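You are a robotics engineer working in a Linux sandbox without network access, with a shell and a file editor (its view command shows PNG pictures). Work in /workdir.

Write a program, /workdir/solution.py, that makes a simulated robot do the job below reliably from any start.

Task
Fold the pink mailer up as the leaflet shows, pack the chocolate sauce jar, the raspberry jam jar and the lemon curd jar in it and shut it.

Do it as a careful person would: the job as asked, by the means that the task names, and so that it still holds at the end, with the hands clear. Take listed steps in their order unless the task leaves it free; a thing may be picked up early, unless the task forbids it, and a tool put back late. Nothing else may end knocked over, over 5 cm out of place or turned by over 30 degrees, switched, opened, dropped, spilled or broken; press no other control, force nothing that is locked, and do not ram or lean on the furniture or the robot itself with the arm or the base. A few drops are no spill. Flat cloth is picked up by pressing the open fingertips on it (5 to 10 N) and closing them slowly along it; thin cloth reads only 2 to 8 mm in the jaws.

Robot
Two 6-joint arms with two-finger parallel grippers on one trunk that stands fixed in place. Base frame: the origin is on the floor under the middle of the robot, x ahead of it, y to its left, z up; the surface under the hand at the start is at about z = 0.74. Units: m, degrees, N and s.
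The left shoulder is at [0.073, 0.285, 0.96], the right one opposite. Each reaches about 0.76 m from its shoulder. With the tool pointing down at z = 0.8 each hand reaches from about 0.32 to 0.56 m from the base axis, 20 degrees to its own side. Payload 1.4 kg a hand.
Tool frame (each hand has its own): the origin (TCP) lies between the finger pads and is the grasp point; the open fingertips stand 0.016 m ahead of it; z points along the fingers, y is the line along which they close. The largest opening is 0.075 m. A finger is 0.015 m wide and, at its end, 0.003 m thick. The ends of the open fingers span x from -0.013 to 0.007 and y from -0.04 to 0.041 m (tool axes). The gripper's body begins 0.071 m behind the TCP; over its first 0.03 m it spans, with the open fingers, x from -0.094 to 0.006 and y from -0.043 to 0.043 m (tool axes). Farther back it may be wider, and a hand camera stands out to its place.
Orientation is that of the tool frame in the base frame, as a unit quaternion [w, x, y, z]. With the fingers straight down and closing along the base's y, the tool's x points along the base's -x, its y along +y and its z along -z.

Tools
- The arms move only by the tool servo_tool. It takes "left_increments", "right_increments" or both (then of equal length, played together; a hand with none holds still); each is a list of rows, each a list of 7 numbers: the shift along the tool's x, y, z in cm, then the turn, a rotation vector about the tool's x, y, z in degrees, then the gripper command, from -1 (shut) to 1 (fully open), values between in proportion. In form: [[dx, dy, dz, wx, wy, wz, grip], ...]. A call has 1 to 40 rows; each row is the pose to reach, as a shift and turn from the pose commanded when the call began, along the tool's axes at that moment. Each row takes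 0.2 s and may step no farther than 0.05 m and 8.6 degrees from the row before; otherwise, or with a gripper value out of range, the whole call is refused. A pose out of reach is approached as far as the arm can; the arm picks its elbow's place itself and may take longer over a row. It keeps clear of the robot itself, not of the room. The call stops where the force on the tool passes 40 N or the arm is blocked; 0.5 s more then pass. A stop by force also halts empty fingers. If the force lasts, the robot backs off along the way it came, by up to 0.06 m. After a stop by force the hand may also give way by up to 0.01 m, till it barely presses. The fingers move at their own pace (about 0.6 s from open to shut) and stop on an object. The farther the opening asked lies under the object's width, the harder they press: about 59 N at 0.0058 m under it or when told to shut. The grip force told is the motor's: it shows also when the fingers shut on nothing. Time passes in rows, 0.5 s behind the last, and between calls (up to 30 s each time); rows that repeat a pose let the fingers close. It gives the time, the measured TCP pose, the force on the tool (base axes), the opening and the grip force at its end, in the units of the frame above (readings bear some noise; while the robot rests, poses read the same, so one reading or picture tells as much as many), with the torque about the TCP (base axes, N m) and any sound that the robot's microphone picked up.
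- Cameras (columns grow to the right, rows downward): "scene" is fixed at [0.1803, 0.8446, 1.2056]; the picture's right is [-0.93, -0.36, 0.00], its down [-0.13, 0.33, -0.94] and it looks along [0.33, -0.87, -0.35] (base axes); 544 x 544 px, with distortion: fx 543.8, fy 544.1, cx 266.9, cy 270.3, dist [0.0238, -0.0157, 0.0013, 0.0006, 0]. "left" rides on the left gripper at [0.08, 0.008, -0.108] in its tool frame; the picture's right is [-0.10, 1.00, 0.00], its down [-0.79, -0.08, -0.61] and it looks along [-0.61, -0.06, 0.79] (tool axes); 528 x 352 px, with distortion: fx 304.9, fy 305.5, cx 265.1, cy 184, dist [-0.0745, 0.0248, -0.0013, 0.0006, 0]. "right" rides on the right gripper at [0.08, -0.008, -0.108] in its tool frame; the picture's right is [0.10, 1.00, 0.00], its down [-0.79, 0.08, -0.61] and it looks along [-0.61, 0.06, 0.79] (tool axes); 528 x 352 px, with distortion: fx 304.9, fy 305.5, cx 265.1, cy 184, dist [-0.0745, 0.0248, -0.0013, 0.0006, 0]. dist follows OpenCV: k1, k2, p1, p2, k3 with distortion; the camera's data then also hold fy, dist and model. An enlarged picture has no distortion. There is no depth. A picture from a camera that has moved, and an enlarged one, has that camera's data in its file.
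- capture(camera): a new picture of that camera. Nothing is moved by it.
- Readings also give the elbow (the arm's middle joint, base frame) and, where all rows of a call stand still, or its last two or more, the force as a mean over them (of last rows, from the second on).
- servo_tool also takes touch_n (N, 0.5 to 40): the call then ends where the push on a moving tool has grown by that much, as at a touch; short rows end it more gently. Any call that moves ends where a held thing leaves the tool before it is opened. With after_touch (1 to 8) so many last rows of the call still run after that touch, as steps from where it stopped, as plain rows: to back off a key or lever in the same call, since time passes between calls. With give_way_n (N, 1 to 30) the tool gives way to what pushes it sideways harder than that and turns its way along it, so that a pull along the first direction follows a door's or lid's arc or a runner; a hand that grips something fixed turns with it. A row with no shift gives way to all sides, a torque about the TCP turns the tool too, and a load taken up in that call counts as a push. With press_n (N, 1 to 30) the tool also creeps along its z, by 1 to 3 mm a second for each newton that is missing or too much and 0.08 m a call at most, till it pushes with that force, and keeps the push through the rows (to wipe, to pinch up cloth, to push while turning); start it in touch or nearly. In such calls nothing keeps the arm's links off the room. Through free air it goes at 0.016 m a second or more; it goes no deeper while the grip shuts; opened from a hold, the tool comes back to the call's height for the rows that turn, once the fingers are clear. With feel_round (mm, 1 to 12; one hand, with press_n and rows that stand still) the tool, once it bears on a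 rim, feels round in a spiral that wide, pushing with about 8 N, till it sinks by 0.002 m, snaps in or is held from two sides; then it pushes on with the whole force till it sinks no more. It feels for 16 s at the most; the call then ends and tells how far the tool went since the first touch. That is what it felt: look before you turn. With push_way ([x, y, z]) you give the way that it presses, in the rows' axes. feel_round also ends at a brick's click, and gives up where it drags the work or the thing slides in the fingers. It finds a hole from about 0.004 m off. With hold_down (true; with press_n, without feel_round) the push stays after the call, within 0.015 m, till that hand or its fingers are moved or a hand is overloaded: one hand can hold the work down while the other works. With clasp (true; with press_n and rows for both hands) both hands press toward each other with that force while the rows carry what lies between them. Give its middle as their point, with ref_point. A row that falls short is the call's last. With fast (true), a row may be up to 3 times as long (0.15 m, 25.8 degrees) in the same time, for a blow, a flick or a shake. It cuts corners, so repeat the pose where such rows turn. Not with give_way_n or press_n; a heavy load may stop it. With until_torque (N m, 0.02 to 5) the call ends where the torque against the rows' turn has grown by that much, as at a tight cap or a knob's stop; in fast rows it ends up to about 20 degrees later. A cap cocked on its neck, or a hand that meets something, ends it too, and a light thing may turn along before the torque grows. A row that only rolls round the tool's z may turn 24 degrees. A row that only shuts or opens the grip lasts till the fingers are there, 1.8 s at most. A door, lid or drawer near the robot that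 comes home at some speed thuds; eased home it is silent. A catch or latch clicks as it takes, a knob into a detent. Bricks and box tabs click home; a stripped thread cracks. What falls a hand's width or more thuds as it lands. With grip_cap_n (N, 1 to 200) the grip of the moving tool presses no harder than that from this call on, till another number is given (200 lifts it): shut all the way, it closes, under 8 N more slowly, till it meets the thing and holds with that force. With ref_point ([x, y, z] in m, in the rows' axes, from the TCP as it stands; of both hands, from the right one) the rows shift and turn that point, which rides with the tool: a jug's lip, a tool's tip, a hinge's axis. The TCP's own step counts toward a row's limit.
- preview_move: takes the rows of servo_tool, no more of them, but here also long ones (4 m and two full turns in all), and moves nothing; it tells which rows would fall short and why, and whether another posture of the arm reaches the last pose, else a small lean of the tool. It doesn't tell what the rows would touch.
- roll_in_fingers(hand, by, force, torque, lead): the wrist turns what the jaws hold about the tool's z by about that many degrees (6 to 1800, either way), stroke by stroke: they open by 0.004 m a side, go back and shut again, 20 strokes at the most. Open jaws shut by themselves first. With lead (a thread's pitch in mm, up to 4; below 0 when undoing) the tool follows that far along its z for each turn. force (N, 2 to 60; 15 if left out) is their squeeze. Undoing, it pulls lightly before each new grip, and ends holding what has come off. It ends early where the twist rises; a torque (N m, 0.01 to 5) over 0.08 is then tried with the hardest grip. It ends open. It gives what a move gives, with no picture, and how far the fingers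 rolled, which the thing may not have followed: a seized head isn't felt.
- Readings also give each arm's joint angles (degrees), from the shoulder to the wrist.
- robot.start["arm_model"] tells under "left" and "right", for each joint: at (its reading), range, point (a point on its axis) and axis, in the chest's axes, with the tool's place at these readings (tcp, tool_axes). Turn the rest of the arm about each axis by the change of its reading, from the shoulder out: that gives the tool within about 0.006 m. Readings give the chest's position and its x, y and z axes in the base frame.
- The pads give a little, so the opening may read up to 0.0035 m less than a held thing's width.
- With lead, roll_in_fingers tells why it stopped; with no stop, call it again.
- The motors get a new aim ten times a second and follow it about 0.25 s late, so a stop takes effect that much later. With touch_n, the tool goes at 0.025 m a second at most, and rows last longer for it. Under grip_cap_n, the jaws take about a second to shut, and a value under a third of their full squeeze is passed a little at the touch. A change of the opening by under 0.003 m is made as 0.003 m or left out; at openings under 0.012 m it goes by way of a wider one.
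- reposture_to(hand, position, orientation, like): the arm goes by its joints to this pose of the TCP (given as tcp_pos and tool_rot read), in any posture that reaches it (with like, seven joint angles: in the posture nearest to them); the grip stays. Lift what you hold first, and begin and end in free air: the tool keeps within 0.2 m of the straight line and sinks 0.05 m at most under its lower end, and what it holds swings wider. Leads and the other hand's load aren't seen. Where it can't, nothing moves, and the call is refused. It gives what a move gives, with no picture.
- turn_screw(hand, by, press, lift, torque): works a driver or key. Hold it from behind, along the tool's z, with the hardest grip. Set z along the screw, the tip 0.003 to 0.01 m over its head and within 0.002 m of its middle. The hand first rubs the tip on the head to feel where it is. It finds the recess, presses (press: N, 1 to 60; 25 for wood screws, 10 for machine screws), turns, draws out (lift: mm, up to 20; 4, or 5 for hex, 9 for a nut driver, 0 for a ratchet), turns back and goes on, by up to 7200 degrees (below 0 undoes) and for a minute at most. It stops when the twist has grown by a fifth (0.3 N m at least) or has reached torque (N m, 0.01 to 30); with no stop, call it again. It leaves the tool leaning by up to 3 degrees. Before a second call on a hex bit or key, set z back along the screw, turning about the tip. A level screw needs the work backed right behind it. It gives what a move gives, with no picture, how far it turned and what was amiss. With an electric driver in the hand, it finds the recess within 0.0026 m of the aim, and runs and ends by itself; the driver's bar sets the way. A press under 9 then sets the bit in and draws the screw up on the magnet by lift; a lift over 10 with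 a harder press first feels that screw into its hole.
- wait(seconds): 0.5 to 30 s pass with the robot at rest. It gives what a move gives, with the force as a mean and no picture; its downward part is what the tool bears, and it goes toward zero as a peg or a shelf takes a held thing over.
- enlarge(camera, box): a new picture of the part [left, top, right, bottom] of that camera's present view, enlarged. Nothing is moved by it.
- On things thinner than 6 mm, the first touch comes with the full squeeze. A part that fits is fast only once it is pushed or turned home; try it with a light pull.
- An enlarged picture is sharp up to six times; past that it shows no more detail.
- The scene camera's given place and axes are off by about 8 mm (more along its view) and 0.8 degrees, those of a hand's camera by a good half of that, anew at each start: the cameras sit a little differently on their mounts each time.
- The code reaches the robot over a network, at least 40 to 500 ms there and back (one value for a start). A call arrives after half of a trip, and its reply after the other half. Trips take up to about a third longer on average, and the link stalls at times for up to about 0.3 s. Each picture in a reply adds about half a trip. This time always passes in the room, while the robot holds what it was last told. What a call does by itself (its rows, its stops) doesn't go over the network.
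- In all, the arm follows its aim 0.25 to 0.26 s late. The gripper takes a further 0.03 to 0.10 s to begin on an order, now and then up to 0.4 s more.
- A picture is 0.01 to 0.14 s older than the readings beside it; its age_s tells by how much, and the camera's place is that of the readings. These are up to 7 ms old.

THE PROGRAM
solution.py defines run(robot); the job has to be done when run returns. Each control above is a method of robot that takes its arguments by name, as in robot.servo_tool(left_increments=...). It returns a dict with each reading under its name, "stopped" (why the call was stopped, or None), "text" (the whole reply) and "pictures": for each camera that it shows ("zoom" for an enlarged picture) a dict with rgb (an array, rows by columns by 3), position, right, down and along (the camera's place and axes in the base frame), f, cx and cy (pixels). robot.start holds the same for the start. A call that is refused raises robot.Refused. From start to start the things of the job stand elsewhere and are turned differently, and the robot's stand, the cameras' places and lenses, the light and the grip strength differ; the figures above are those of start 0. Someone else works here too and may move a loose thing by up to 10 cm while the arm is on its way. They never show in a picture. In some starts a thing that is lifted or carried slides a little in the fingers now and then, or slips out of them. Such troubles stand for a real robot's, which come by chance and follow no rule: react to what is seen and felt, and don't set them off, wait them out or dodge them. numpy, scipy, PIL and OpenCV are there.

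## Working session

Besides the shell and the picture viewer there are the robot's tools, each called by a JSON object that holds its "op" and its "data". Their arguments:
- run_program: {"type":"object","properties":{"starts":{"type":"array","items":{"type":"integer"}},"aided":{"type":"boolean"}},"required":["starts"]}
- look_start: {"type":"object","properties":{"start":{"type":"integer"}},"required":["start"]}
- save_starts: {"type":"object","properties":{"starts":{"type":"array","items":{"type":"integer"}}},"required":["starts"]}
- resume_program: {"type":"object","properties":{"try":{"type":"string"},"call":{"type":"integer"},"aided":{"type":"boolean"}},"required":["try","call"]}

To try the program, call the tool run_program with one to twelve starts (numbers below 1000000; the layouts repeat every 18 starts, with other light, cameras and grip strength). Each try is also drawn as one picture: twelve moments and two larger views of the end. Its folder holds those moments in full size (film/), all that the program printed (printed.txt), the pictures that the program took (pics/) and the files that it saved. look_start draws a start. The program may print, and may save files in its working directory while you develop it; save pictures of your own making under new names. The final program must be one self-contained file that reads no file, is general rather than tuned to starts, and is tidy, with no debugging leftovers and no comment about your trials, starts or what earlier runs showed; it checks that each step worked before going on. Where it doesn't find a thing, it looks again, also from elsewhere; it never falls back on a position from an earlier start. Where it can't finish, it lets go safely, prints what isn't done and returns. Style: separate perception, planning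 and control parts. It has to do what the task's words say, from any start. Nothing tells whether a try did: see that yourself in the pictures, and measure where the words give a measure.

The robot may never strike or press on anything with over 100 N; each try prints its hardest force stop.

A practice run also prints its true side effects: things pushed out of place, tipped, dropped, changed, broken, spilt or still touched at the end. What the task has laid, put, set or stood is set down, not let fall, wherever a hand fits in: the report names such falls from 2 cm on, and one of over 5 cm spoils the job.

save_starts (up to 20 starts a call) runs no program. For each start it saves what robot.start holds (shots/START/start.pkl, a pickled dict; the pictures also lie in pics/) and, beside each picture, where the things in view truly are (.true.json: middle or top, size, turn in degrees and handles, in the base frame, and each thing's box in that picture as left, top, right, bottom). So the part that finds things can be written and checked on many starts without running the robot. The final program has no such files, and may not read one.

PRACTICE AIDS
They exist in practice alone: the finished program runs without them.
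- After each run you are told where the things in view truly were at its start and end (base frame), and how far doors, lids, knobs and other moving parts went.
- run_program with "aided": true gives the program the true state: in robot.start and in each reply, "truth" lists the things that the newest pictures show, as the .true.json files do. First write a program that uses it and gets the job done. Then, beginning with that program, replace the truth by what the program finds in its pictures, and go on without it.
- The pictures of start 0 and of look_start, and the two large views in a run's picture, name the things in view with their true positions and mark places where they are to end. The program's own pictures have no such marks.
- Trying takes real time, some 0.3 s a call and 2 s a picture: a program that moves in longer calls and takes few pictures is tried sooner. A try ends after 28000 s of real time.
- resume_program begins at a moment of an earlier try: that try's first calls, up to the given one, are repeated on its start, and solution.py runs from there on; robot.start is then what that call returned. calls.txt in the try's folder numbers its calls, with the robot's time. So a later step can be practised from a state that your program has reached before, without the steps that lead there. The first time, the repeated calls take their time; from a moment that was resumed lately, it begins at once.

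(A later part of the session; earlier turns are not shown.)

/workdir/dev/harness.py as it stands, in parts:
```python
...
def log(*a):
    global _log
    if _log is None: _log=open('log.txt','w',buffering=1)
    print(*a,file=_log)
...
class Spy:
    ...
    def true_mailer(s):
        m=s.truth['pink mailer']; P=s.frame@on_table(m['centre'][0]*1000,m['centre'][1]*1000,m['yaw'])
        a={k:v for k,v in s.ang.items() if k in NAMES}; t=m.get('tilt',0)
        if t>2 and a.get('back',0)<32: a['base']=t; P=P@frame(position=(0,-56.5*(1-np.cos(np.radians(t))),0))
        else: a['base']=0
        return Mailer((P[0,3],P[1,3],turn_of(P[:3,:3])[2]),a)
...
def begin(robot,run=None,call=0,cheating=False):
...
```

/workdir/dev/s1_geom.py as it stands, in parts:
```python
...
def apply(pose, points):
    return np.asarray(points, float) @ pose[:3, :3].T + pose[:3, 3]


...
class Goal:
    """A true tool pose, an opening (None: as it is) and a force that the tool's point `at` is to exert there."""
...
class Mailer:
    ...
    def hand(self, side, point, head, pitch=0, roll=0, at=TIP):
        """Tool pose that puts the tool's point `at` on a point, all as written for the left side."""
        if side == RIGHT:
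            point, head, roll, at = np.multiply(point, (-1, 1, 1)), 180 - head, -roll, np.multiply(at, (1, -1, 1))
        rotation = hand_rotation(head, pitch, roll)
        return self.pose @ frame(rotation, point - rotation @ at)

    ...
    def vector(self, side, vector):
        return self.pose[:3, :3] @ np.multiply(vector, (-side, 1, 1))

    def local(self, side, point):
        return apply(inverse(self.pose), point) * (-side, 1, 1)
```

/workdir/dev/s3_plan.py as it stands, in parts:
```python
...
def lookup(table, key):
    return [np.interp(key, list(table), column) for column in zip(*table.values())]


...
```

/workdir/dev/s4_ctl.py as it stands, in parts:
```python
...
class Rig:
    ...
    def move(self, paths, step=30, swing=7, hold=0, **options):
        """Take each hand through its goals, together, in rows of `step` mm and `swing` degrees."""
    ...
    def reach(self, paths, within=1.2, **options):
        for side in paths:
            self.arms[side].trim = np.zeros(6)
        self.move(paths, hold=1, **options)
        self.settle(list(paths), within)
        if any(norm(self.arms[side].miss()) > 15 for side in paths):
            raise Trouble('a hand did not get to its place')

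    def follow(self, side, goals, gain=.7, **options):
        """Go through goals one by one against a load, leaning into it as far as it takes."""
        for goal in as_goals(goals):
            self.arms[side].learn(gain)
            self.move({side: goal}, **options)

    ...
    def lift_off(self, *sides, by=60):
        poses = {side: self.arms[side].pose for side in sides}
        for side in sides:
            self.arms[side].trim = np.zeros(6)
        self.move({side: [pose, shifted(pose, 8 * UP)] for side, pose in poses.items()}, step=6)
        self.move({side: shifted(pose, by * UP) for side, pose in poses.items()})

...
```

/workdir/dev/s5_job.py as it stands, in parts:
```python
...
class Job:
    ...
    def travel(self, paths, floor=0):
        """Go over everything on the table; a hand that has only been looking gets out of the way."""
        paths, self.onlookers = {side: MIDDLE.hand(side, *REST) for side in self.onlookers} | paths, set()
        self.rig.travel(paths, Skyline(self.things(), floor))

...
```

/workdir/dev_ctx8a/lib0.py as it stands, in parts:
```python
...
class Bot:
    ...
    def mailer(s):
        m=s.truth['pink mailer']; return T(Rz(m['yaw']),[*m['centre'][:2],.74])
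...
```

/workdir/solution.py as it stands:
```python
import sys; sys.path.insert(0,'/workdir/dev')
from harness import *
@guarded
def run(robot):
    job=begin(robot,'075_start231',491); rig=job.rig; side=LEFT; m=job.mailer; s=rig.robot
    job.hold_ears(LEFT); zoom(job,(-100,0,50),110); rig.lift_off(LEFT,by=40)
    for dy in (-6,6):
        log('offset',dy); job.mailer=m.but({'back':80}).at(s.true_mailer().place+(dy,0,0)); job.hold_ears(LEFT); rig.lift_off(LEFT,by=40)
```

```bash
cd /workdir; echo; cat dev/harness.py; for r in 077 078 079 080; do echo "#### $r"; cut -c1-230 runs/${r}_start231/log.txt | tail -45; done
```

```text
"""Development only: counts calls, logs the truth, saves checkpoints."""
import pickle, os, re, time, traceback, sys
from s5_job import *
import s2_see, s4_ctl, s5_job
np.set_printoptions(precision=1, suppress=True, linewidth=170, legacy='1.25')
_log=None
CUR=[None]
def log(*a):
    global _log
    if _log is None: _log=open('log.txt','w',buffering=1)
    print(*a,file=_log)
def canon_name(n):
    n=n.replace('pink mailer ','').replace('lid wing','wing')
    return {'front wall':'front','back wall':'back','tuck flap':'tuck'}.get(n,n)
def abbr(n): return ''.join(w[:1] if w!='wing' else 'W' for w in n.split()) if ' ' in n else n
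def short(ang):
    tray=ang.get('left wall top',0)>70 and ang.get('right wall top',0)>70
    ears=min(ang.get('left outer wall',0),ang.get('right outer wall',0))>20
    return ' '.join('%s:%.0f'%(abbr(k),v) for k,v in ang.items() if abs(v)>1.5 and not (abs(v-90)<4.5 and (tray and k.split()[-1] in('wall','top','front','back') or ears and k.endswith('ear'))))
class Spy:
    def __init__(s,robot,n=0):
        s.r=robot; s.start=robot.start; s.Refused=robot.Refused; s.n=n; s.truth={}; s.ang={}; s.job=None; s.shots=[]; s.last=robot.start; s.see(robot.start)
        s.frame=np.eye(4); s.count=0; s.tag=''; s.scene={k:v for k,v in robot.start.get('pictures',{}).get('scene',{}).items() if k!='rgb'}
    def see(s,r):
        for t in r.get('truth',[]):
            s.truth[t['name']]=t
            if 'now' in t and t['name'].startswith('pink'): s.ang[canon_name(t['name'])]=t['now']
    def __getattr__(s,name):
        if name.startswith('__'): raise AttributeError(name)
        f=getattr(s.r,name)
        def call(**k):
            r=f(**k); s.n+=1; s.see(r)
            if 'time' in r: s.last=r
            if r.get('stopped'): log(f'#{s.n} STOP',r['stopped'][:200])
            for l in r['text'].split('\n'):
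                if not any(l.startswith(x) for x in('time','left_','right_','chest','left joints','right joints','stops so','stopped','new picture','picture')) and name!='capture' and name!='enlarge': log(f'#{s.n}  >',l.replace('out of reach, approached as far as the arm can','OOR')[:170])
            return r
        return call
    def true_mailer(s):
        m=s.truth['pink mailer']; P=s.frame@on_table(m['centre'][0]*1000,m['centre'][1]*1000,m['yaw'])
        a={k:v for k,v in s.ang.items() if k in NAMES}; t=m.get('tilt',0)
        if t>2 and a.get('back',0)<32: a['base']=t; P=P@frame(position=(0,-56.5*(1-np.cos(np.radians(t))),0))
        else: a['base']=0
        return Mailer((P[0,3],P[1,3],turn_of(P[:3,:3])[2]),a)
    def true_jars(s):
        return {n:apply(s.frame,np.array(s.truth[n]['centre'])*1000)[:2] for n in JARS if n in s.truth}
    def state(s):
        if 'pink mailer' not in s.truth: return ''
        t=s.truth['pink mailer'].get('tilt',0)
        return '(%.0f %.0f %.0f%s) '%(*s.true_mailer().place,' tilt%.0f'%t if t>1.5 else '')+short(s.ang)
def rep(side,tag='',every=1,at=TIP):
    job=CUR[0]; a=job.rig.arms[side]; s=job.rig.robot; m=job.mailer; at=np.multiply(at,(1,-side,1))
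    s.count+=1
    if s.count%every: return
    f=m.pose[:3,:3].T@a.load*(-side,1,1)
    log(f'#{s.n}',tag,a.name[0],np.round(m.local(side,apply(a.pose,at))).astype(int),'miss',np.round(m.pose[:3,:3].T@a.miss(at)*(-side,1,1)).astype(int),'w%.1f/%.0f'%(a.opening,s.last[a.name+'_grasp_force']),'F',np.round(f).astype(int),s.state())
def errs(m,t):
    d={k:m.angles[k]-t.angles[k] for k in NAMES}
    for s in BOTH: d[part(s,'inner wall')]+=d.pop(part(s,'wall top'))
    return np.round(m.place-t.place,1),' '.join('%s%+.0f'%(abbr(k),v) for k,v in d.items() if abs(v)>3.5)
def checkpoint(job,tag=''):
    s=job.rig.robot; job.rig.robot=None
    pickle.dump((job,s.truth,s.ang,s.frame,s.scene),open(f'ck_{s.n}.pkl','wb')); job.rig.robot=s
    for shot in s.shots: shot.setdefault('tag',tag); shot.setdefault('ck',s.n)
    if s.shots: pickle.dump(s.shots,open(f'shots_{s.n}.pkl','wb')); s.shots=[]
    m=job.mailer
    log(f'== CK {s.n} {tag} t={s.last.get("time")}',s.state())
    if m is not None and 'pink mailer' in s.truth: log('   error',*errs(m,s.true_mailer()))
    elif m is not None: log('   believed',m.place,short(m.angles))
    if any(w in tag for w in('room','calib','packing')): log('   jars',*(f'{n[:4]} {p}' for n,p in job.jars.items()),*(f'{n[:4]} in {p}' for n,p in job.packed.items()),'| true',*(f'{n[:4]} {p} t{s.truth[n].get("tilt",0)}' for n,p in s.true_jars().items()))
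def cheat(job,what):
    s=job.rig.robot
    if 'pink mailer' not in s.truth: return
    if what=='frame':
        s.frame=np.eye(4); t=s.true_mailer(); s.frame=job.mailer.pose@inverse(t.pose); log('frame offset',job.mailer.place-t.place)
    if not s.cheating: return
    if what=='mailer':
        t=s.true_mailer(); job.mailer=Mailer(t.place,{**job.mailer.angles,**t.angles})
    if what=='jars': job.jars.update(s.true_jars())
def begin(robot,run=None,call=0,cheating=False):
    spy=Spy(robot,call); spy.cheating=cheating
    if run is None: job=Job(spy)
    else:
        job,truth,ang,spy.frame,spy.scene=pickle.load(open(f'/workdir/runs/{run}/ck_{call}.pkl','rb')); job.rig.robot=spy
        spy.truth={**truth,**spy.truth}; spy.ang={**ang,**spy.ang}
    CUR[0]=job; job.__dict__.setdefault('packed',{}); job.__dict__.setdefault('latched',{s for s in BOTH if job.mailer and job.turned_in(s)}); job.__dict__.setdefault('startled',False); job.__dict__.setdefault('touched',False); job.__dict__.setdefault('onlookers',set(BOTH))
    for a in job.rig.arms.values(): a.__dict__.setdefault('adrift',False)
    look=Rig.look
    def spied(rig,side,reply=None):
        v=look(rig,side,reply); a=rig.arms[side]
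        spy.shots.append(dict(n=spy.n,side=side,pic={k:getattr(v,k) for k in('rgb','focal','centre','distortion')},camera=v.camera,mount=a.mount,opening=a.opening,joints=a.angles-a.offset,
            other=rig.arms[-side].pose,believed=None if job.mailer is None else (job.mailer.place,dict(job.mailer.angles)),doubts=set(job.doubts),truth=dict(spy.truth),ang=dict(spy.ang),frame=spy.frame))
        return v
    Rig.look=spied
    for mod in (s2_see,s4_ctl,s5_job): mod.note=log; mod.rep=rep
    s5_job.checkpoint=checkpoint; s5_job.cheat=cheat
    return job
def zoom(job,centre=(0,0,50),half=190):
    """enlarged scene picture around a point of the mailer"""
    s=job.rig.robot; p=s.scene; d=apply(job.mailer.pose,centre)/1000-np.array(p['position']); z=d@p['along']
    u,v,h=p['cx']+p['f']*(d@p['right'])/z,p['cy']+p['f']*(d@p['down'])/z,p['f']*half/1000/z
    s.enlarge(camera='scene',box=[int(max(0,u-h)),int(max(0,v-h)),int(min(543,u+h)),int(min(543,v+h))])
def load_view(s):
    p=s['pic']; return View(dict(rgb=p['rgb'],f=p['focal'][0],fy=p['focal'][1],cx=p['centre'][0],cy=p['centre'][1],dist=p['distortion']),s['camera'],s['mount'],s['opening'])
def guarded(f):
    def run(robot):
        try: f(robot)
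        except Exception as e: log('FAILED',repr(e) if isinstance(e,Unfinished) else traceback.format_exc()[-700:])
    return run
STAGES=['prepare','fold_walls','turn_in_ears','fold_sides','pack','close']
def go(job,first='prepare',last='close'):
    for name in STAGES[STAGES.index(first):STAGES.index(last)+1]: getattr(job,name)()
    if last=='close': job.rest(*BOTH); checkpoint(job,'end')
#### 077
   glance 0.76 0.99 1737 [ 1.7  0.9 -0. ]
#497 on ears l [-101   -2   61] miss [ 1 13  3] w52.8/0 F [ 0 -3  6] (360 45 -91) low:34 front:79 back:77 row:44
#498 ears 73 l [-100   -1   60] miss [0 8 1] w46.2/0 F [-1  0  7] (360 45 -91) low:34 front:81 back:77 row:44
#499 ears 79 l [-100    0   58] miss [0 3 0] w39.6/0 F [ 0 -1  7] (360 45 -91) low:33 lbe:95 front:83 back:78 row:44
#500 ears 85 l [-99   1  57] miss [-1 -1 -2] w33.2/0 F [ 0 -1  6] (360 45 -91) low:33 lbe:96 front:86 back:80 row:44 lfe:95
#501 ears 92 l [-99   2  55] miss [-1 -4 -5] w26.4/0 F [0 0 7] (360 45 -91) low:32 lbe:96 front:87 back:81 row:44 lfe:95
#502 ears held l [-96   2  56] miss [-4 -4 -5] w26.0/0 F [ 1 -1 12] (360 45 -91) low:32 lbe:96 front:87 back:82 row:44 lfe:96
#506 sweep r [-173    4   91] miss [-1  0  0] w0.0/38 F [ 0  1 -2] (360 45 -91) low:32 lbe:97 front:88 back:82 row:53 lfe:96
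#508 sweep r [-126    3  111] miss [1 1 2] w2.0/0 F [-1  3  0] (360 45 -91) low:32 riw:2 lbe:97 rwt:2 front:88 back:82 row:79 lfe:96
#510 sweep r [-95   2 108] miss [ 3  1 -1] w19.8/0 F [-2 -2  1] (360 45 -91) low:32 riw:12 lbe:97 rwt:14 front:88 back:82 row:90 lfe:96
#512 roll 130 r [-72   3 108] miss [-1  0 -2] w32.8/0 F [-3 -2  1] (360 45 -91) low:32 riw:14 lbe:98 rwt:28 front:88 back:82 row:90 lfe:97
#514 roll 154 r [-54   3  95] miss [-6  0 -4] w55.8/0 F [ 0 -1  3] (360 45 -91) low:32 riw:13 lbe:98 rwt:51 front:88 back:82 row:90 lfe:97
#516 roll 178 r [-54   4  70] miss [ 1 -1  2] w68.0/1 F [-1  0  2] (360 45 -91) low:32 riw:12 lbe:98 rwt:85 front:88 back:82 row:84 lfe:97
#518 roll 202 r [-57   5  55] miss [ 1 -2 -2] w65.0/0 F [0 0 3] (360 45 -91) low:32 riw:43 lbe:98 rwt:73 front:88 back:82 row:85 lfe:97
#520 roll 226 r [-58   9  35] miss [-2 -6 -4] w47.4/1 F [1 1 3] (360 45 -91) low:32 riw:53 lbe:98 rwt:81 front:88 back:82 row:89 lfe:97
#522 roll 250 r [-74   5  16] miss [-2 -2 -1] w30.2/1 F [-1  0  2] (360 45 -91) low:32 riw:81 lbe:98 rwt:78 front:88 back:82 row:90 lfe:97
#524 tilted r [-89  35  23] miss [-9  4  0] w30.2/1 F [1 0 0] (362 45 -89) low:32 riw:81 lbe:99 rwt:75 front:88 back:82 row:88 lfe:98
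#525 narrow r [-94  39  25] miss [-4  0 -2] w19.8/1 F [ 0 -2  2] (363 47 -89) low:32 riw:95 lbe:101 rwt:73 front:88 back:82 row:89 lfe:99
#526 palm r [-92  40  16] miss [-6 -1 -1] w19.2/2 F [0 0 6] (363 47 -89) low:32 riw:94 lbe:101 rwt:76 front:88 back:82 row:89 lfe:100
526 lean w19.2/2 [0.  0.5 5.9] row 89.2 rwt 76.4 riw 94.0 back 82.5 front 88.5 rbe 89.4 rfe 89.4 sum 169.6
527 nip 12 w14.4/19 [-1.  -2.2 12.3] row 90.5 rwt 70.1 riw 103.5 back 82.5 front 88.7 rbe 91.0 rfe 92.3 sum 174.1
528   slack w16.8/11 [-1.  -1.1  7.8] row 90.2 rwt 73.1 riw 98.1 back 82.7 front 88.7 rbe 90.9 rfe 89.7 sum 171.4
529 nip 9 w9.2/10 [-0.4 -0.8  7. ] row 90.0 rwt 70.7 riw 109.4 back 82.7 front 89.1 rbe 89.6 rfe 89.6 sum 180.1
530   slack w14.0/0 [1.  1.3 5.2] row 89.7 rwt 75.3 riw 103.8 back 83.0 front 89.1 rbe 89.5 rfe 89.5 sum 178.8
#531  > heard: click, click
531 nip 7 w9.0/17 [-1.7 -1.7  8.2] row 89.8 rwt 80.9 riw 99.4 back 83.2 front 89.2 rbe 89.7 rfe 89.5 sum 180.1
534   slack w12.0/0 [0.6 1.  5.8] row 89.6 rwt 80.8 riw 98.5 back 83.4 front 89.3 rbe 89.5 rfe 89.5 sum 178.9
535 open w18.8/0 [-0.2  1.7  6.1] row 89.6 rwt 80.9 riw 98.4 back 83.5 front 89.3 rbe 89.5 rfe 89.5 sum 178.9
#### 078
#609 narrow l [-95  38  24] miss [-3  1 -1] w19.6/4 F [-1 -2  2] (361 33 -88) lwt:85 riw:99 liw:81 rwt:80
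#610 palm l [-94  43  22] miss [-4 -4 -7] w20.0/8 F [-1 -4  9] (361 33 -88) lwt:85 riw:99 liw:82 rwt:80
#611 STOP stopped in row 1 (left hand): the held thing left the tool; the commanded pose is now the measured one
#611  > heard: click, click
#613 nipped 12 l [-98  37  13] miss [0 2 2] w16.8/0 F [2 2 6] (361 33 -88) lwt:83 riw:99 liw:96 rwt:80
#618 home l [-95  38  13] miss [-3  1  0] w19.8/0 F [ 0  0 17] (361 32 -88) riw:99 rwt:80
   survey 0.81 0.98
== CK 631 locking t=1006.2 (356 45 -90) riw:99 rwt:80
   error [ 0.2 -0.8 -0. ] lfe-5 rfe+5 rbe+4
   glance 0.70 0.97 1513 [ 0.3 -0.6 -0.2]
#636 tilted r [-98  40  25] miss [ 0 -1 -2] w30.0/0 F [1 0 1] (356 45 -90) riw:99 rwt:80
#637 narrow r [-97  40  24] miss [-1 -1 -1] w19.0/0 F [0 0 0] (356 45 -90) riw:99 rwt:80
#638 palm r [-98  39  15] miss [0 0 0] w19.0/0 F [ 0 -2  9] (356 45 -90) riw:99 rwt:80
#640 nipped 12 r [-98  38  15] miss [0 1 0] w17.4/0 F [0 0 8] (359 46 -91) riw:98 rwt:81
#642 nipped 10 r [-96  38  15] miss [-2  1  0] w14.8/0 F [ 2 -1  6] (360 47 -92) riw:97 rwt:82
#643 STOP stopped in row 1 (right hand): the held thing left the tool; the commanded pose is now the measured one
#645 nipped 9 r [-97  38  14] miss [-1  1  1] w13.6/0 F [1 1 7] (356 46 -90) riw:96 rwt:83
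#647 nipped 8 r [-96  38  14] miss [-2  1  1] w13.2/0 F [1 1 6] (356 46 -90) riw:96 rwt:84
#649 nipped 7 r [-96  38  14] miss [-2  1  1] w12.0/0 F [0 0 6] (356 46 -90) riw:95 rwt:84
#651 nipped 6 r [-96  38  14] miss [-2  1  1] w11.6/0 F [0 1 7] (356 46 -90) riw:94 rwt:85
#653 nipped 4 r [-97  38  14] miss [-1  1  1] w11.6/0 F [2 0 6] (356 46 -90) riw:94 rwt:86
#655 home r [-94  39  15] miss [-4  0 -2] w18.4/0 F [ 1  0 15] (355 45 -90) 
#656 tilted r [-102   33   16] miss [4 6 7] w29.6/0 F [0 0 0] (352 33 -89) 
#657 narrow r [-102   34   17] miss [4 5 6] w18.6/0 F [ 1  1 -1] (352 42 -89) 
#658 palm r [-99  38  14] miss [1 1 1] w18.4/0 F [ 0  0 10] (353 41 -89) 
#660 nipped 12 r [-98  38  15] miss [0 1 0] w16.4/0 F [ 1  1 10] (353 43 -89) 
#662 nipped 10 r [-98  38  14] miss [0 1 1] w14.6/0 F [ 1  1 10] (352 43 -89) 
#664 nipped 9 r [-98  37  14] miss [0 2 1] w13.8/0 F [ 1  1 11] (352 44 -88) 
#666 nipped 8 r [-98  38  14] miss [0 1 1] w13.2/0 F [1 0 9] (352 44 -89) 
#668 nipped 7 r [-97  37  14] miss [-1  2  1] w12.0/0 F [1 1 8] (352 45 -89) 
#670 nipped 6 r [-97  37  14] miss [-1  2  1] w11.6/0 F [ 0  1 10] (352 45 -89) 
#672 nipped 4 r [-97  37  14] miss [-1  2  1] w11.6/0 F [ 0  0 10] (352 45 -89) 
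#674 home r [-93  38  15] miss [-5  1 -2] w18.6/0 F [ 2  0 16] (352 45 -88) 
#675 tilted r [-102   34   16] miss [4 5 7] w29.6/0 F [ 0 -1  0] (351 33 -88) 
#676 narrow r [-101   34   18] miss [3 5 5] w19.2/0 F [-1  0  1] (351 40 -88) 
#677 palm r [-99  37  13] miss [1 2 2] w19.2/0 F [0 0 5] (351 40 -88) 
#679 nipped 12 r [-99  37  13] miss [1 2 2] w17.2/0 F [2 0 5] (351 42 -88) 
#681 nipped 10 r [-99  37  13] miss [1 2 2] w15.2/0 F [2 1 5] (350 43 -87) 
#683 nipped 9 r [-98  37  13] miss [0 2 2] w13.4/0 F [1 0 6] (350 44 -88) 
#685 nipped 8 r [-99  37  14] miss [1 2 1] w12.8/0 F [1 0 6] (351 44 -88) 
#687 nipped 7 r [-99  37  14] miss [1 2 1] w11.6/0 F [1 0 4] (351 44 -88) 
#689 nipped 6 r [-98  37  14] miss [0 2 1] w11.6/0 F [2 1 5] (351 44 -88) 
#691 nipped 4 r [-99  37  14] miss [1 2 1] w11.6/0 F [1 1 6] (351 44 -88) 
#693 home r [-97  38  14] miss [-1  1 -1] w18.6/0 F [ 0 -1 16] (350 42 -88) 
TROUBLE the tabs did not click
#### 079
-- 13 92 {}
on y-2 w53 [-1.  1.  7.] back 76.8 front 78.8 lbe 90.8 lfe 90.3 [360.  45. -91.]
73 y-2 w46 [ 1.  0. 17.] back 78.0 front 80.9 lbe 90.9 lfe 90.9 [360.  45. -91.]
79 y-0 w39 [-1. -0. 14.] back 78.8 front 86.1 lbe 90.9 lfe 90.9 [360.  45. -91.]
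85 y2 w31 [-2.  0. 16.] back 80.8 front 91.7 lbe 91.8 lfe 90.9 [360.  45. -91.]
92 y1 w28 [-0.  2. 18.] back 82.1 front 92.4 lbe 91.2 lfe 90.6 [360.  45. -91.]
later y1 w28 [-1.  2. 18.] back 82.1 front 92.4 lbe 91.3 lfe 90.6 [360.  45. -91.]
off y1 w28 [ 0.  0. -1.] back 80.4 front 79.4 lbe 91.4 lfe 90.3 [360.  45. -91.]
-- 13 92 {'pull': 2, 'share': 0.5}
on y1 w53 [-2. -0.  7.] back 89.8 front 79.3 lbe 89.2 lfe 90.3 [360.  45. -91.]
73 y0 w43 [ 3. -0. 14.] back 90.8 front 82.1 lbe 87.0 lfe 89.7 [359.  45. -90.]
79 y0 w39 [ 2.  0. 14.] back 90.0 front 85.1 lbe 89.9 lfe 91.7 [359.  45. -90.]
85 y2 w32 [ 0.  1. 14.] back 91.4 front 90.3 lbe 92.0 lfe 91.8 [358.  45. -90.]
92 y2 w28 [ 0.  2. 17.] back 92.2 front 92.4 lbe 92.2 lfe 91.8 [358.  45. -90.]
later y2 w28 [ 2.  2. 16.] back 92.2 front 92.4 lbe 92.3 lfe 91.9 [358.  45. -90.]
off y1 w26 [ 1. -1. -2.] back 80.4 front 79.4 lbe 92.3 lfe 90.4 [358.  45. -90.]
-- 13 92 {'pull': 1, 'share': 0.4, 'flat': (-130, 112.8, 0), 'gap': 22}
on y10 w74 [0. 0. 6.] back 79.6 front 79.3 lbe 91.9 lfe 90.3 [358.  45. -90.]
73 y4 w65 [ 0.  1. 14.] back 90.1 front 78.8 lbe 88.8 lfe 90.7 [358.  45. -90.]
79 y4 w59 [ 2.  1. 14.] back 92.4 front 80.7 lbe 88.7 lfe 92.2 [358.  45. -90.]
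85 y6 w52 [-1.  1. 14.] back 92.4 front 80.8 lbe 88.8 lfe 90.7 [357.  45. -90.]
92 y8 w48 [-0.  3. 16.] back 92.4 front 79.8 lbe 88.9 lfe 90.3 [357.  45. -90.]
later y8 w48 [ 0.  3. 15.] back 92.4 front 79.8 lbe 88.9 lfe 90.4 [357.  45. -90.]
off y6 w48 [ 1.  0. -2.] back 80.3 front 79.3 lbe 89.2 lfe 90.3 [357.  45. -90.]
-- 8 100 {'pull': 1, 'share': 0.4, 'flat': (-130, 112.8, 0), 'gap': 22}
on y14 w75 [1. 1. 6.] back 77.4 front 79.3 lbe 90.0 lfe 90.3 [357.  45. -90.]
73 y10 w66 [-0.  1.  8.] back 85.5 front 79.3 lbe 88.3 lfe 90.3 [357.  45. -90.]
82 y8 w57 [0. 2. 9.] back 90.0 front 79.3 lbe 88.9 lfe 90.3 [357.  45. -90.]
91 y8 w48 [ 2. -0.  9.] back 92.4 front 79.2 lbe 89.4 lfe 90.3 [356.  45. -90.]
100 y9 w40 [ 2.  3. 10.] back 92.4 front 79.1 lbe 89.4 lfe 90.3 [355.  45. -90.]
later y9 w40 [ 2.  1. 10.] back 92.4 front 79.1 lbe 89.4 lfe 90.3 [355.  45. -90.]
off y8 w40 [-0.  1. -2.] back 80.3 front 79.1 lbe 89.6 lfe 90.3 [355.  45. -90.]
#### 080
   glance 0.79 0.99 1921 [ 1.1  0.4 -0.1]
#496 on ears l [-103   10   61] miss [ 3 -2  4] w75.0/0 F [ 0 -1  6] (360 45 -91) low:43 front:80 back:63 row:44
#497 ears 0.25 l [-103   12   62] miss [ 3 -6  2] w64.8/0 F [ 0  1 10] (360 45 -91) low:43 front:82 back:66 row:44
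#498 ears 0.50 l [-102   12   61] miss [ 2 -7  2] w55.6/0 F [ 0  0 11] (360 45 -91) low:43 front:84 back:70 row:44
#499 ears 0.75 l [-102    8   60] miss [ 2 -6  2] w46.0/0 F [ 0 -1 13] (360 45 -91) low:43 front:83 back:77 row:44
#500 ears 1.00 l [-103    6   59] miss [ 3 -6  2] w36.2/0 F [-1  2 10] (360 45 -91) low:43 front:82 back:83 row:44
offset -6
#507 on ears l [-101   -3   60] miss [1 4 5] w74.8/0 F [-1 -3 10] (360 45 -91) low:43 front:79 back:81 row:44
#508 ears 0.25 l [-103   -6   59] miss [3 7 5] w65.2/0 F [-1 -1 14] (360 45 -90) low:43 front:79 back:88 row:44
#509 ears 0.50 l [-104   -9   58] miss [4 9 5] w55.0/0 F [-2  1 14] (360 45 -90) low:43 front:82 back:81 row:44
#510 ears 0.75 l [-103   -9   57] miss [3 9 5] w45.8/0 F [-1  1 12] (360 45 -90) low:43 front:86 back:80 row:44
#511 ears 1.00 l [-103  -10   56] miss [ 3 10  5] w35.6/0 F [-1  0 13] (360 45 -90) low:43 front:90 back:80 row:44
offset 6
#518 on ears l [-103    0   60] miss [3 1 5] w74.6/0 F [0 0 7] (360 45 -90) low:43 front:80 back:79 row:44
#519 ears 0.25 l [-104    0   60] miss [4 0 4] w65.0/0 F [ 1  1 11] (360 45 -90) low:43 front:82 back:83 row:44
#520 ears 0.50 l [-104    0   59] miss [4 0 4] w55.4/0 F [ 0  0 10] (360 45 -90) low:43 lbe:85 front:86 back:87 row:44
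#521 ears 0.75 l [-104    0   58] miss [4 0 4] w46.0/0 F [ 0  0 10] (360 45 -90) low:41 front:89 back:90 row:44
#522 ears 1.00 l [-103    1   57] miss [ 3 -1  4] w35.6/0 F [-1  1 10] (360 45 -90) low:40 front:91 back:92 row:44
```

```bash
cd /workdir && ls -a . runs/079_start231 | head -70; git log --oneline 2>/dev/null | head; grep -rn "def ear_press" --include=*.py . | head
```

```text
.:
.
..
dev
dev_ctx7a
dev_ctx8a
dev_ctx9
pics
runs
shots
solution.py
start0
w

runs/079_start231:
.
..
calls.txt
film
film.png
log.txt
pics
printed.txt
solution.py
./w/built.py:907:def ear_press(side, mailer, back, down=0, rise=0):
./w/e5.py:4:a=s.index('def ear_press('); b=s.index('def wall_prop(')
./w/e5.py:5:s=s[:a]+'''def ear_press(side, mailer, share, down=0, rise=0):
./dev/s3_plan.py:173:def ear_press(side, mailer, share, down=0, rise=0):
./dev_ctx9/s3_plan.py:165:def ear_press(side, mailer, back, down=0, rise=0):
```

```bash
cd /workdir && sed -n 905,918p w/built.py; grep -n "def hold_ears" -A14 w/built.py; cat runs/079_start231/solution.py; for r in 075_start218 075_start224 075_start226 075_start231 074_start208 074_start211 074_start217; do echo $r; grep -E "on ears|ears held|ears 92|click" runs/$r/log.txt | cut -c1-170; done
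```

```text
def ear_press(side, mailer, back, down=0, rise=0):
    """The slanted sides of the open fingers on the upper edges of both ears, which sets their walls upright."""
    _, y, z = mailer.but({'back': back, part(LEFT, 'back ear'): 90}).point(part(LEFT, 'back ear'), (-141, 106.7, 0))
    jaw = min(y + 13, OPENING)
    at = np.array([-19, -jaw / 2 - 2.5, 0])
    pose = mailer.hand(side, (-100, y, z + rise), 180, -34, 0, at)
    return Goal(pose, jaw, -down * UP, at * (1, -side * ramp(back, 90, 80), 1))


def wall_prop(side, mailer, angle, load=0):
    """The outer finger of the open hand on the outer wall, the inner one above a flap that is already curled."""
    jaw, roll = lookup({50: (72, -45), 90: (56, -25)}, angle)
1412:    def hold_ears(self, side):
1413-        rig, m = self.rig, self.mailer
1414-        back = min(m.angles['back'], 75)
1415-        self.approach({side: ear_press(side, m, back, rise=60)})
1416-        rig.reach({side: ear_press(side, m, back, rise=12)}, step=20, within=2)
1417-        self.expect({'front': 90, 'back': 90})
1418-        rig.move({side: [ear_press(side, m, back), ear_press(side, m, back, 5)]}, step=5, hold=1)
1419-        for angle in stations(back + 8, 92, 9):
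1420-            rig.follow(side, ear_press(side, m, angle, 6), .4, step=8, grip_cap_n=15, hold=1)
1421-        rig.move({side: ear_press(side, m, 92, 12)}, step=8, hold=1)
1422-
1423-    def hold_tuck(self, side):
1424-        m = self.mailer
1425-        lid = m.angles['lid']
1426-        tuck = max(m.angles['tuck'], 4 - lid)
import sys; sys.path.insert(0,'/workdir/dev')
from harness import *
def press(side,mailer,back,down=0,rise=0,pull=0,share=0,flat=(-141,106.7,0),gap=13):
    _, y, z = mailer.but({'back': back, part(LEFT, 'back ear'): 90}).point(part(LEFT, 'back ear'), flat)
    jaw = min(y + gap, OPENING)
    at = np.array([-19, -jaw / 2 - 2.5, 0])
    pose = mailer.hand(side, (-100, y, z + rise), 180, -34, 0, at)
    return Goal(pose, jaw, mailer.vector(side,(0,-pull,-down)), at * (1, -side * max(share,ramp(back, 90, 80)), 1))
@guarded
def run(robot):
    job=begin(robot,'075_start231',491); rig=job.rig; side=LEFT; m=job.mailer; s=rig.robot
    def st(tag):
        a=rig.arms[side]; log(tag,'y%.0f w%.0f'%(m.local(side,apply(a.pose,(-19,0,0)))[1],a.opening),np.round(a.load),*('%s %.1f'%(abbr(k),s.ang[k]) for k in ('back','front','left back ear','left front ear')),np.round(s.true_mailer().place))
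    back=min(m.angles['back'],75)
    job.travel({side: ear_press(side, m, back, rise=60)})
    for F,top,kw in ((13,92,{}),(13,92,dict(pull=2,share=.5)),(13,92,dict(pull=1,share=.4,flat=(-130,112.8,0),gap=22)),(8,100,dict(pull=1,share=.4,flat=(-130,112.8,0),gap=22))):
        log('--',F,top,kw); geo={k:v for k,v in kw.items() if k in('flat','gap')}
        rig.reach({side: press(side, m, back, rise=14,**geo)}, step=20, within=2)
        rig.move({side: [press(side, m, back,**geo), press(side, m, back, 6,**geo)]}, step=5, hold=1); st('on')
        for angle in stations(back + 8, top, 9):
            rig.follow(side, press(side, m, angle, F,**kw), .4, step=8, grip_cap_n=15, hold=1); st('%d'%angle)
        rig.move({side: rig.arms[side].goal},hold=15); st('later')
        rig.lift_off(side,by=40); st('off')
075_start218
#488 on ears l [-100    1   63] miss [0 8 0] w48.8/0 F [0 0 5] (359 45 -90) low:34 front:77 row:44 back:77
#491 ears 92 l [-96   3  58] miss [-4 -5 -8] w28.5/0 F [ 1 -1  9] (359 45 -90) lfe:99 low:32 front:84 row:44 lbe:96 back:81
#492 ears held l [-94   4  59] miss [-6 -6 -8] w28.1/0 F [ 1 -1 16] (359 45 -90) lfe:101 low:32 front:84 row:44 lbe:99 back:81
#527  > heard: click, click
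#576  > heard: click, click
075_start224
#473 on ears l [-101   -3   62] miss [ 1 13  2] w51.3/0 F [ 0 -1  5] (360 46 -91) low:34 row:44 back:77 front:77
#476 ears 92 l [-97   1  56] miss [-3 -3 -5] w28.1/0 F [ 0 -1  8] (360 46 -91) low:32 lbe:96 lfe:98 row:44 back:82 front:85
#477 ears held l [-95   2  56] miss [-5 -4 -6] w27.6/0 F [ 0 -2 14] (360 46 -91) low:32 lbe:97 lfe:100 row:44 back:82 front:85
#504  > heard: click, click
#551  > heard: click, click
075_start226
#533 on ears l [-102   -1   61] miss [ 2 10  2] w49.8/0 F [ 1 -2  5] (361 45 -90) low:34 rbe:95 row:45 front:79 back:77
#536 ears 92 l [-98   1  55] miss [-2 -3 -5] w26.7/0 F [ 1 -1  9] (361 45 -90) low:32 lfe:100 lbe:99 rbe:95 row:45 front:84 back:83
#537 ears held l [-97   2  56] miss [-3 -4 -5] w26.4/0 F [ 1 -1 13] (361 45 -90) low:32 lfe:101 lbe:99 rbe:95 row:45 front:85 back:84
#564  > heard: click, click
#611  > heard: click, click
075_start231
#497 on ears l [-100   -1   61] miss [ 0 12  3] w52.8/0 F [ 0 -1  4] (360 45 -91) low:34 front:79 back:77 row:44
#501 ears 92 l [-99   3  55] miss [-1 -5 -4] w26.4/0 F [0 0 8] (360 45 -91) low:32 lbe:95 front:87 back:82 row:44 lfe:95
#502 ears held l [-97   3  56] miss [-3 -5 -6] w26.0/0 F [ 0 -1 13] (360 45 -91) low:32 lbe:96 front:87 back:82 row:44 lfe:95
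TROUBLE the tabs did not click
#595  > heard: click, click
074_start208
074_start211
#482 on ears l [-103   -2   61] miss [ 3 11  2] w49.8/0 F [1 0 5] (358 45 -89) row:45 front:80 low:33 back:78
#485 ears 92 l [-97   1  55] miss [-3 -3 -5] w27.1/0 F [ 0 -1  7] (358 45 -89) row:45 lfe:99 front:87 low:32 back:83 lbe:96
#486 ears held l [-96   2  56] miss [-4 -4 -5] w26.8/0 F [ 0 -1 12] (358 45 -89) row:45 lfe:101 front:88 low:32 back:84 lbe:99
#514  > heard: click, click
#564  > heard: click, click
074_start217
#517 on ears l [-99   0  64] miss [-1 11  0] w52.7/0 F [ 0 -4  5] (357 47 -90) back:76 low:34 front:78 row:44
#521 ears 92 l [-97   2  57] miss [-3 -4 -7] w26.5/0 F [ 1 -2  9] (358 47 -90) lbe:98 back:84 low:32 lfe:99 front:84 row:44
#522 ears held l [-94   2  57] miss [-6 -4 -7] w26.0/0 F [ 1 -3 15] (358 47 -90) lbe:101 back:85 low:32 lfe:102 front:85 row:44
#549  > heard: click, click
#596  > heard: click, click
```

```bash
cd /workdir && cat > solution.py <<'EOF'
import sys; sys.path.insert(0,'/workdir/dev')
from harness import *
def press(side,mailer,table,share,down=0,rise=0,pull=0,lean=0):
    y,z,jaw=lookup(table,share)
    pose = mailer.hand(side, (-100, y, z + rise), 180, -34, 0, (-19,0,0))
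    return Goal(pose, jaw, mailer.vector(side,(0,-pull,-down)), (-19, side*lean*(jaw/2+2.5), 0))
@guarded
def run(robot):
    job=begin(robot,'075_start231',491); rig=job.rig; side=LEFT; m0=job.mailer; s=rig.robot
    def st():
        a=rig.arms[side]; m=s.true_mailer(); p=m.local(side,apply(a.pose,(-19,0,0)))
        return 'y%.0f z%.0f w%.0f b%.0f f%.0f'%(p[1],p[2],a.opening,s.ang['back'],s.ang['front'])
    V1={0:(11,64,53),1:(0,52,27)}; V2={0:(0,63,75),1:(0,56,42)}; V3={0:(5,64,68),1:(0,54,34)}
    job.travel({side: press(side, m0, V1, 0, rise=60)})
    trials=[('V1',V1,0,13,2,.5,.4)]
    for dy in (-3,0,3): trials+=[('V1',V1,dy,13,2,.5,.4),('V2',V2,dy,14,0,.25,.3),('V3',V3,dy,14,1,.4,.3)]
    for name,V,dy,F,pull,lean,gain in trials:
        t=s.true_mailer(); m=m0.at(t.place+(dy,0,0)); out=[]
        rig.reach({side: press(side, m, V, 0, rise=14)}, step=20, within=1.5)
        rig.move({side: [press(side, m, V, 0), press(side, m, V, 0, 6, lean=1)]}, step=5, hold=1); out.append(st())
        for share in (.33,.67,1):
            rig.follow(side, press(side, m, V, share, F, 0, pull, lean), gain, step=8, grip_cap_n=15, hold=1); out.append(st())
        rig.move({side: rig.arms[side].goal},hold=10); out.append(st())
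        rig.lift_off(side,by=30)
        log(name,dy,' | '.join(out),'ears %.0f %.0f'%(s.ang['left back ear'],s.ang['left front ear']),np.round(s.true_mailer().place))
EOF
python3 - <<'EOF'
import sys; sys.path.insert(0,'/workdir/dev')
from s5_job import *
m=HOME
for side in (LEFT,):
    at=np.array([-19,-30,0]); pose=m.hand(side,(-100,30,60),180,-34,0,at)
    print(m.local(side,apply(pose,(-19,side*30,0))))
EOF
```

```text
[-100.   30.   60.]
```

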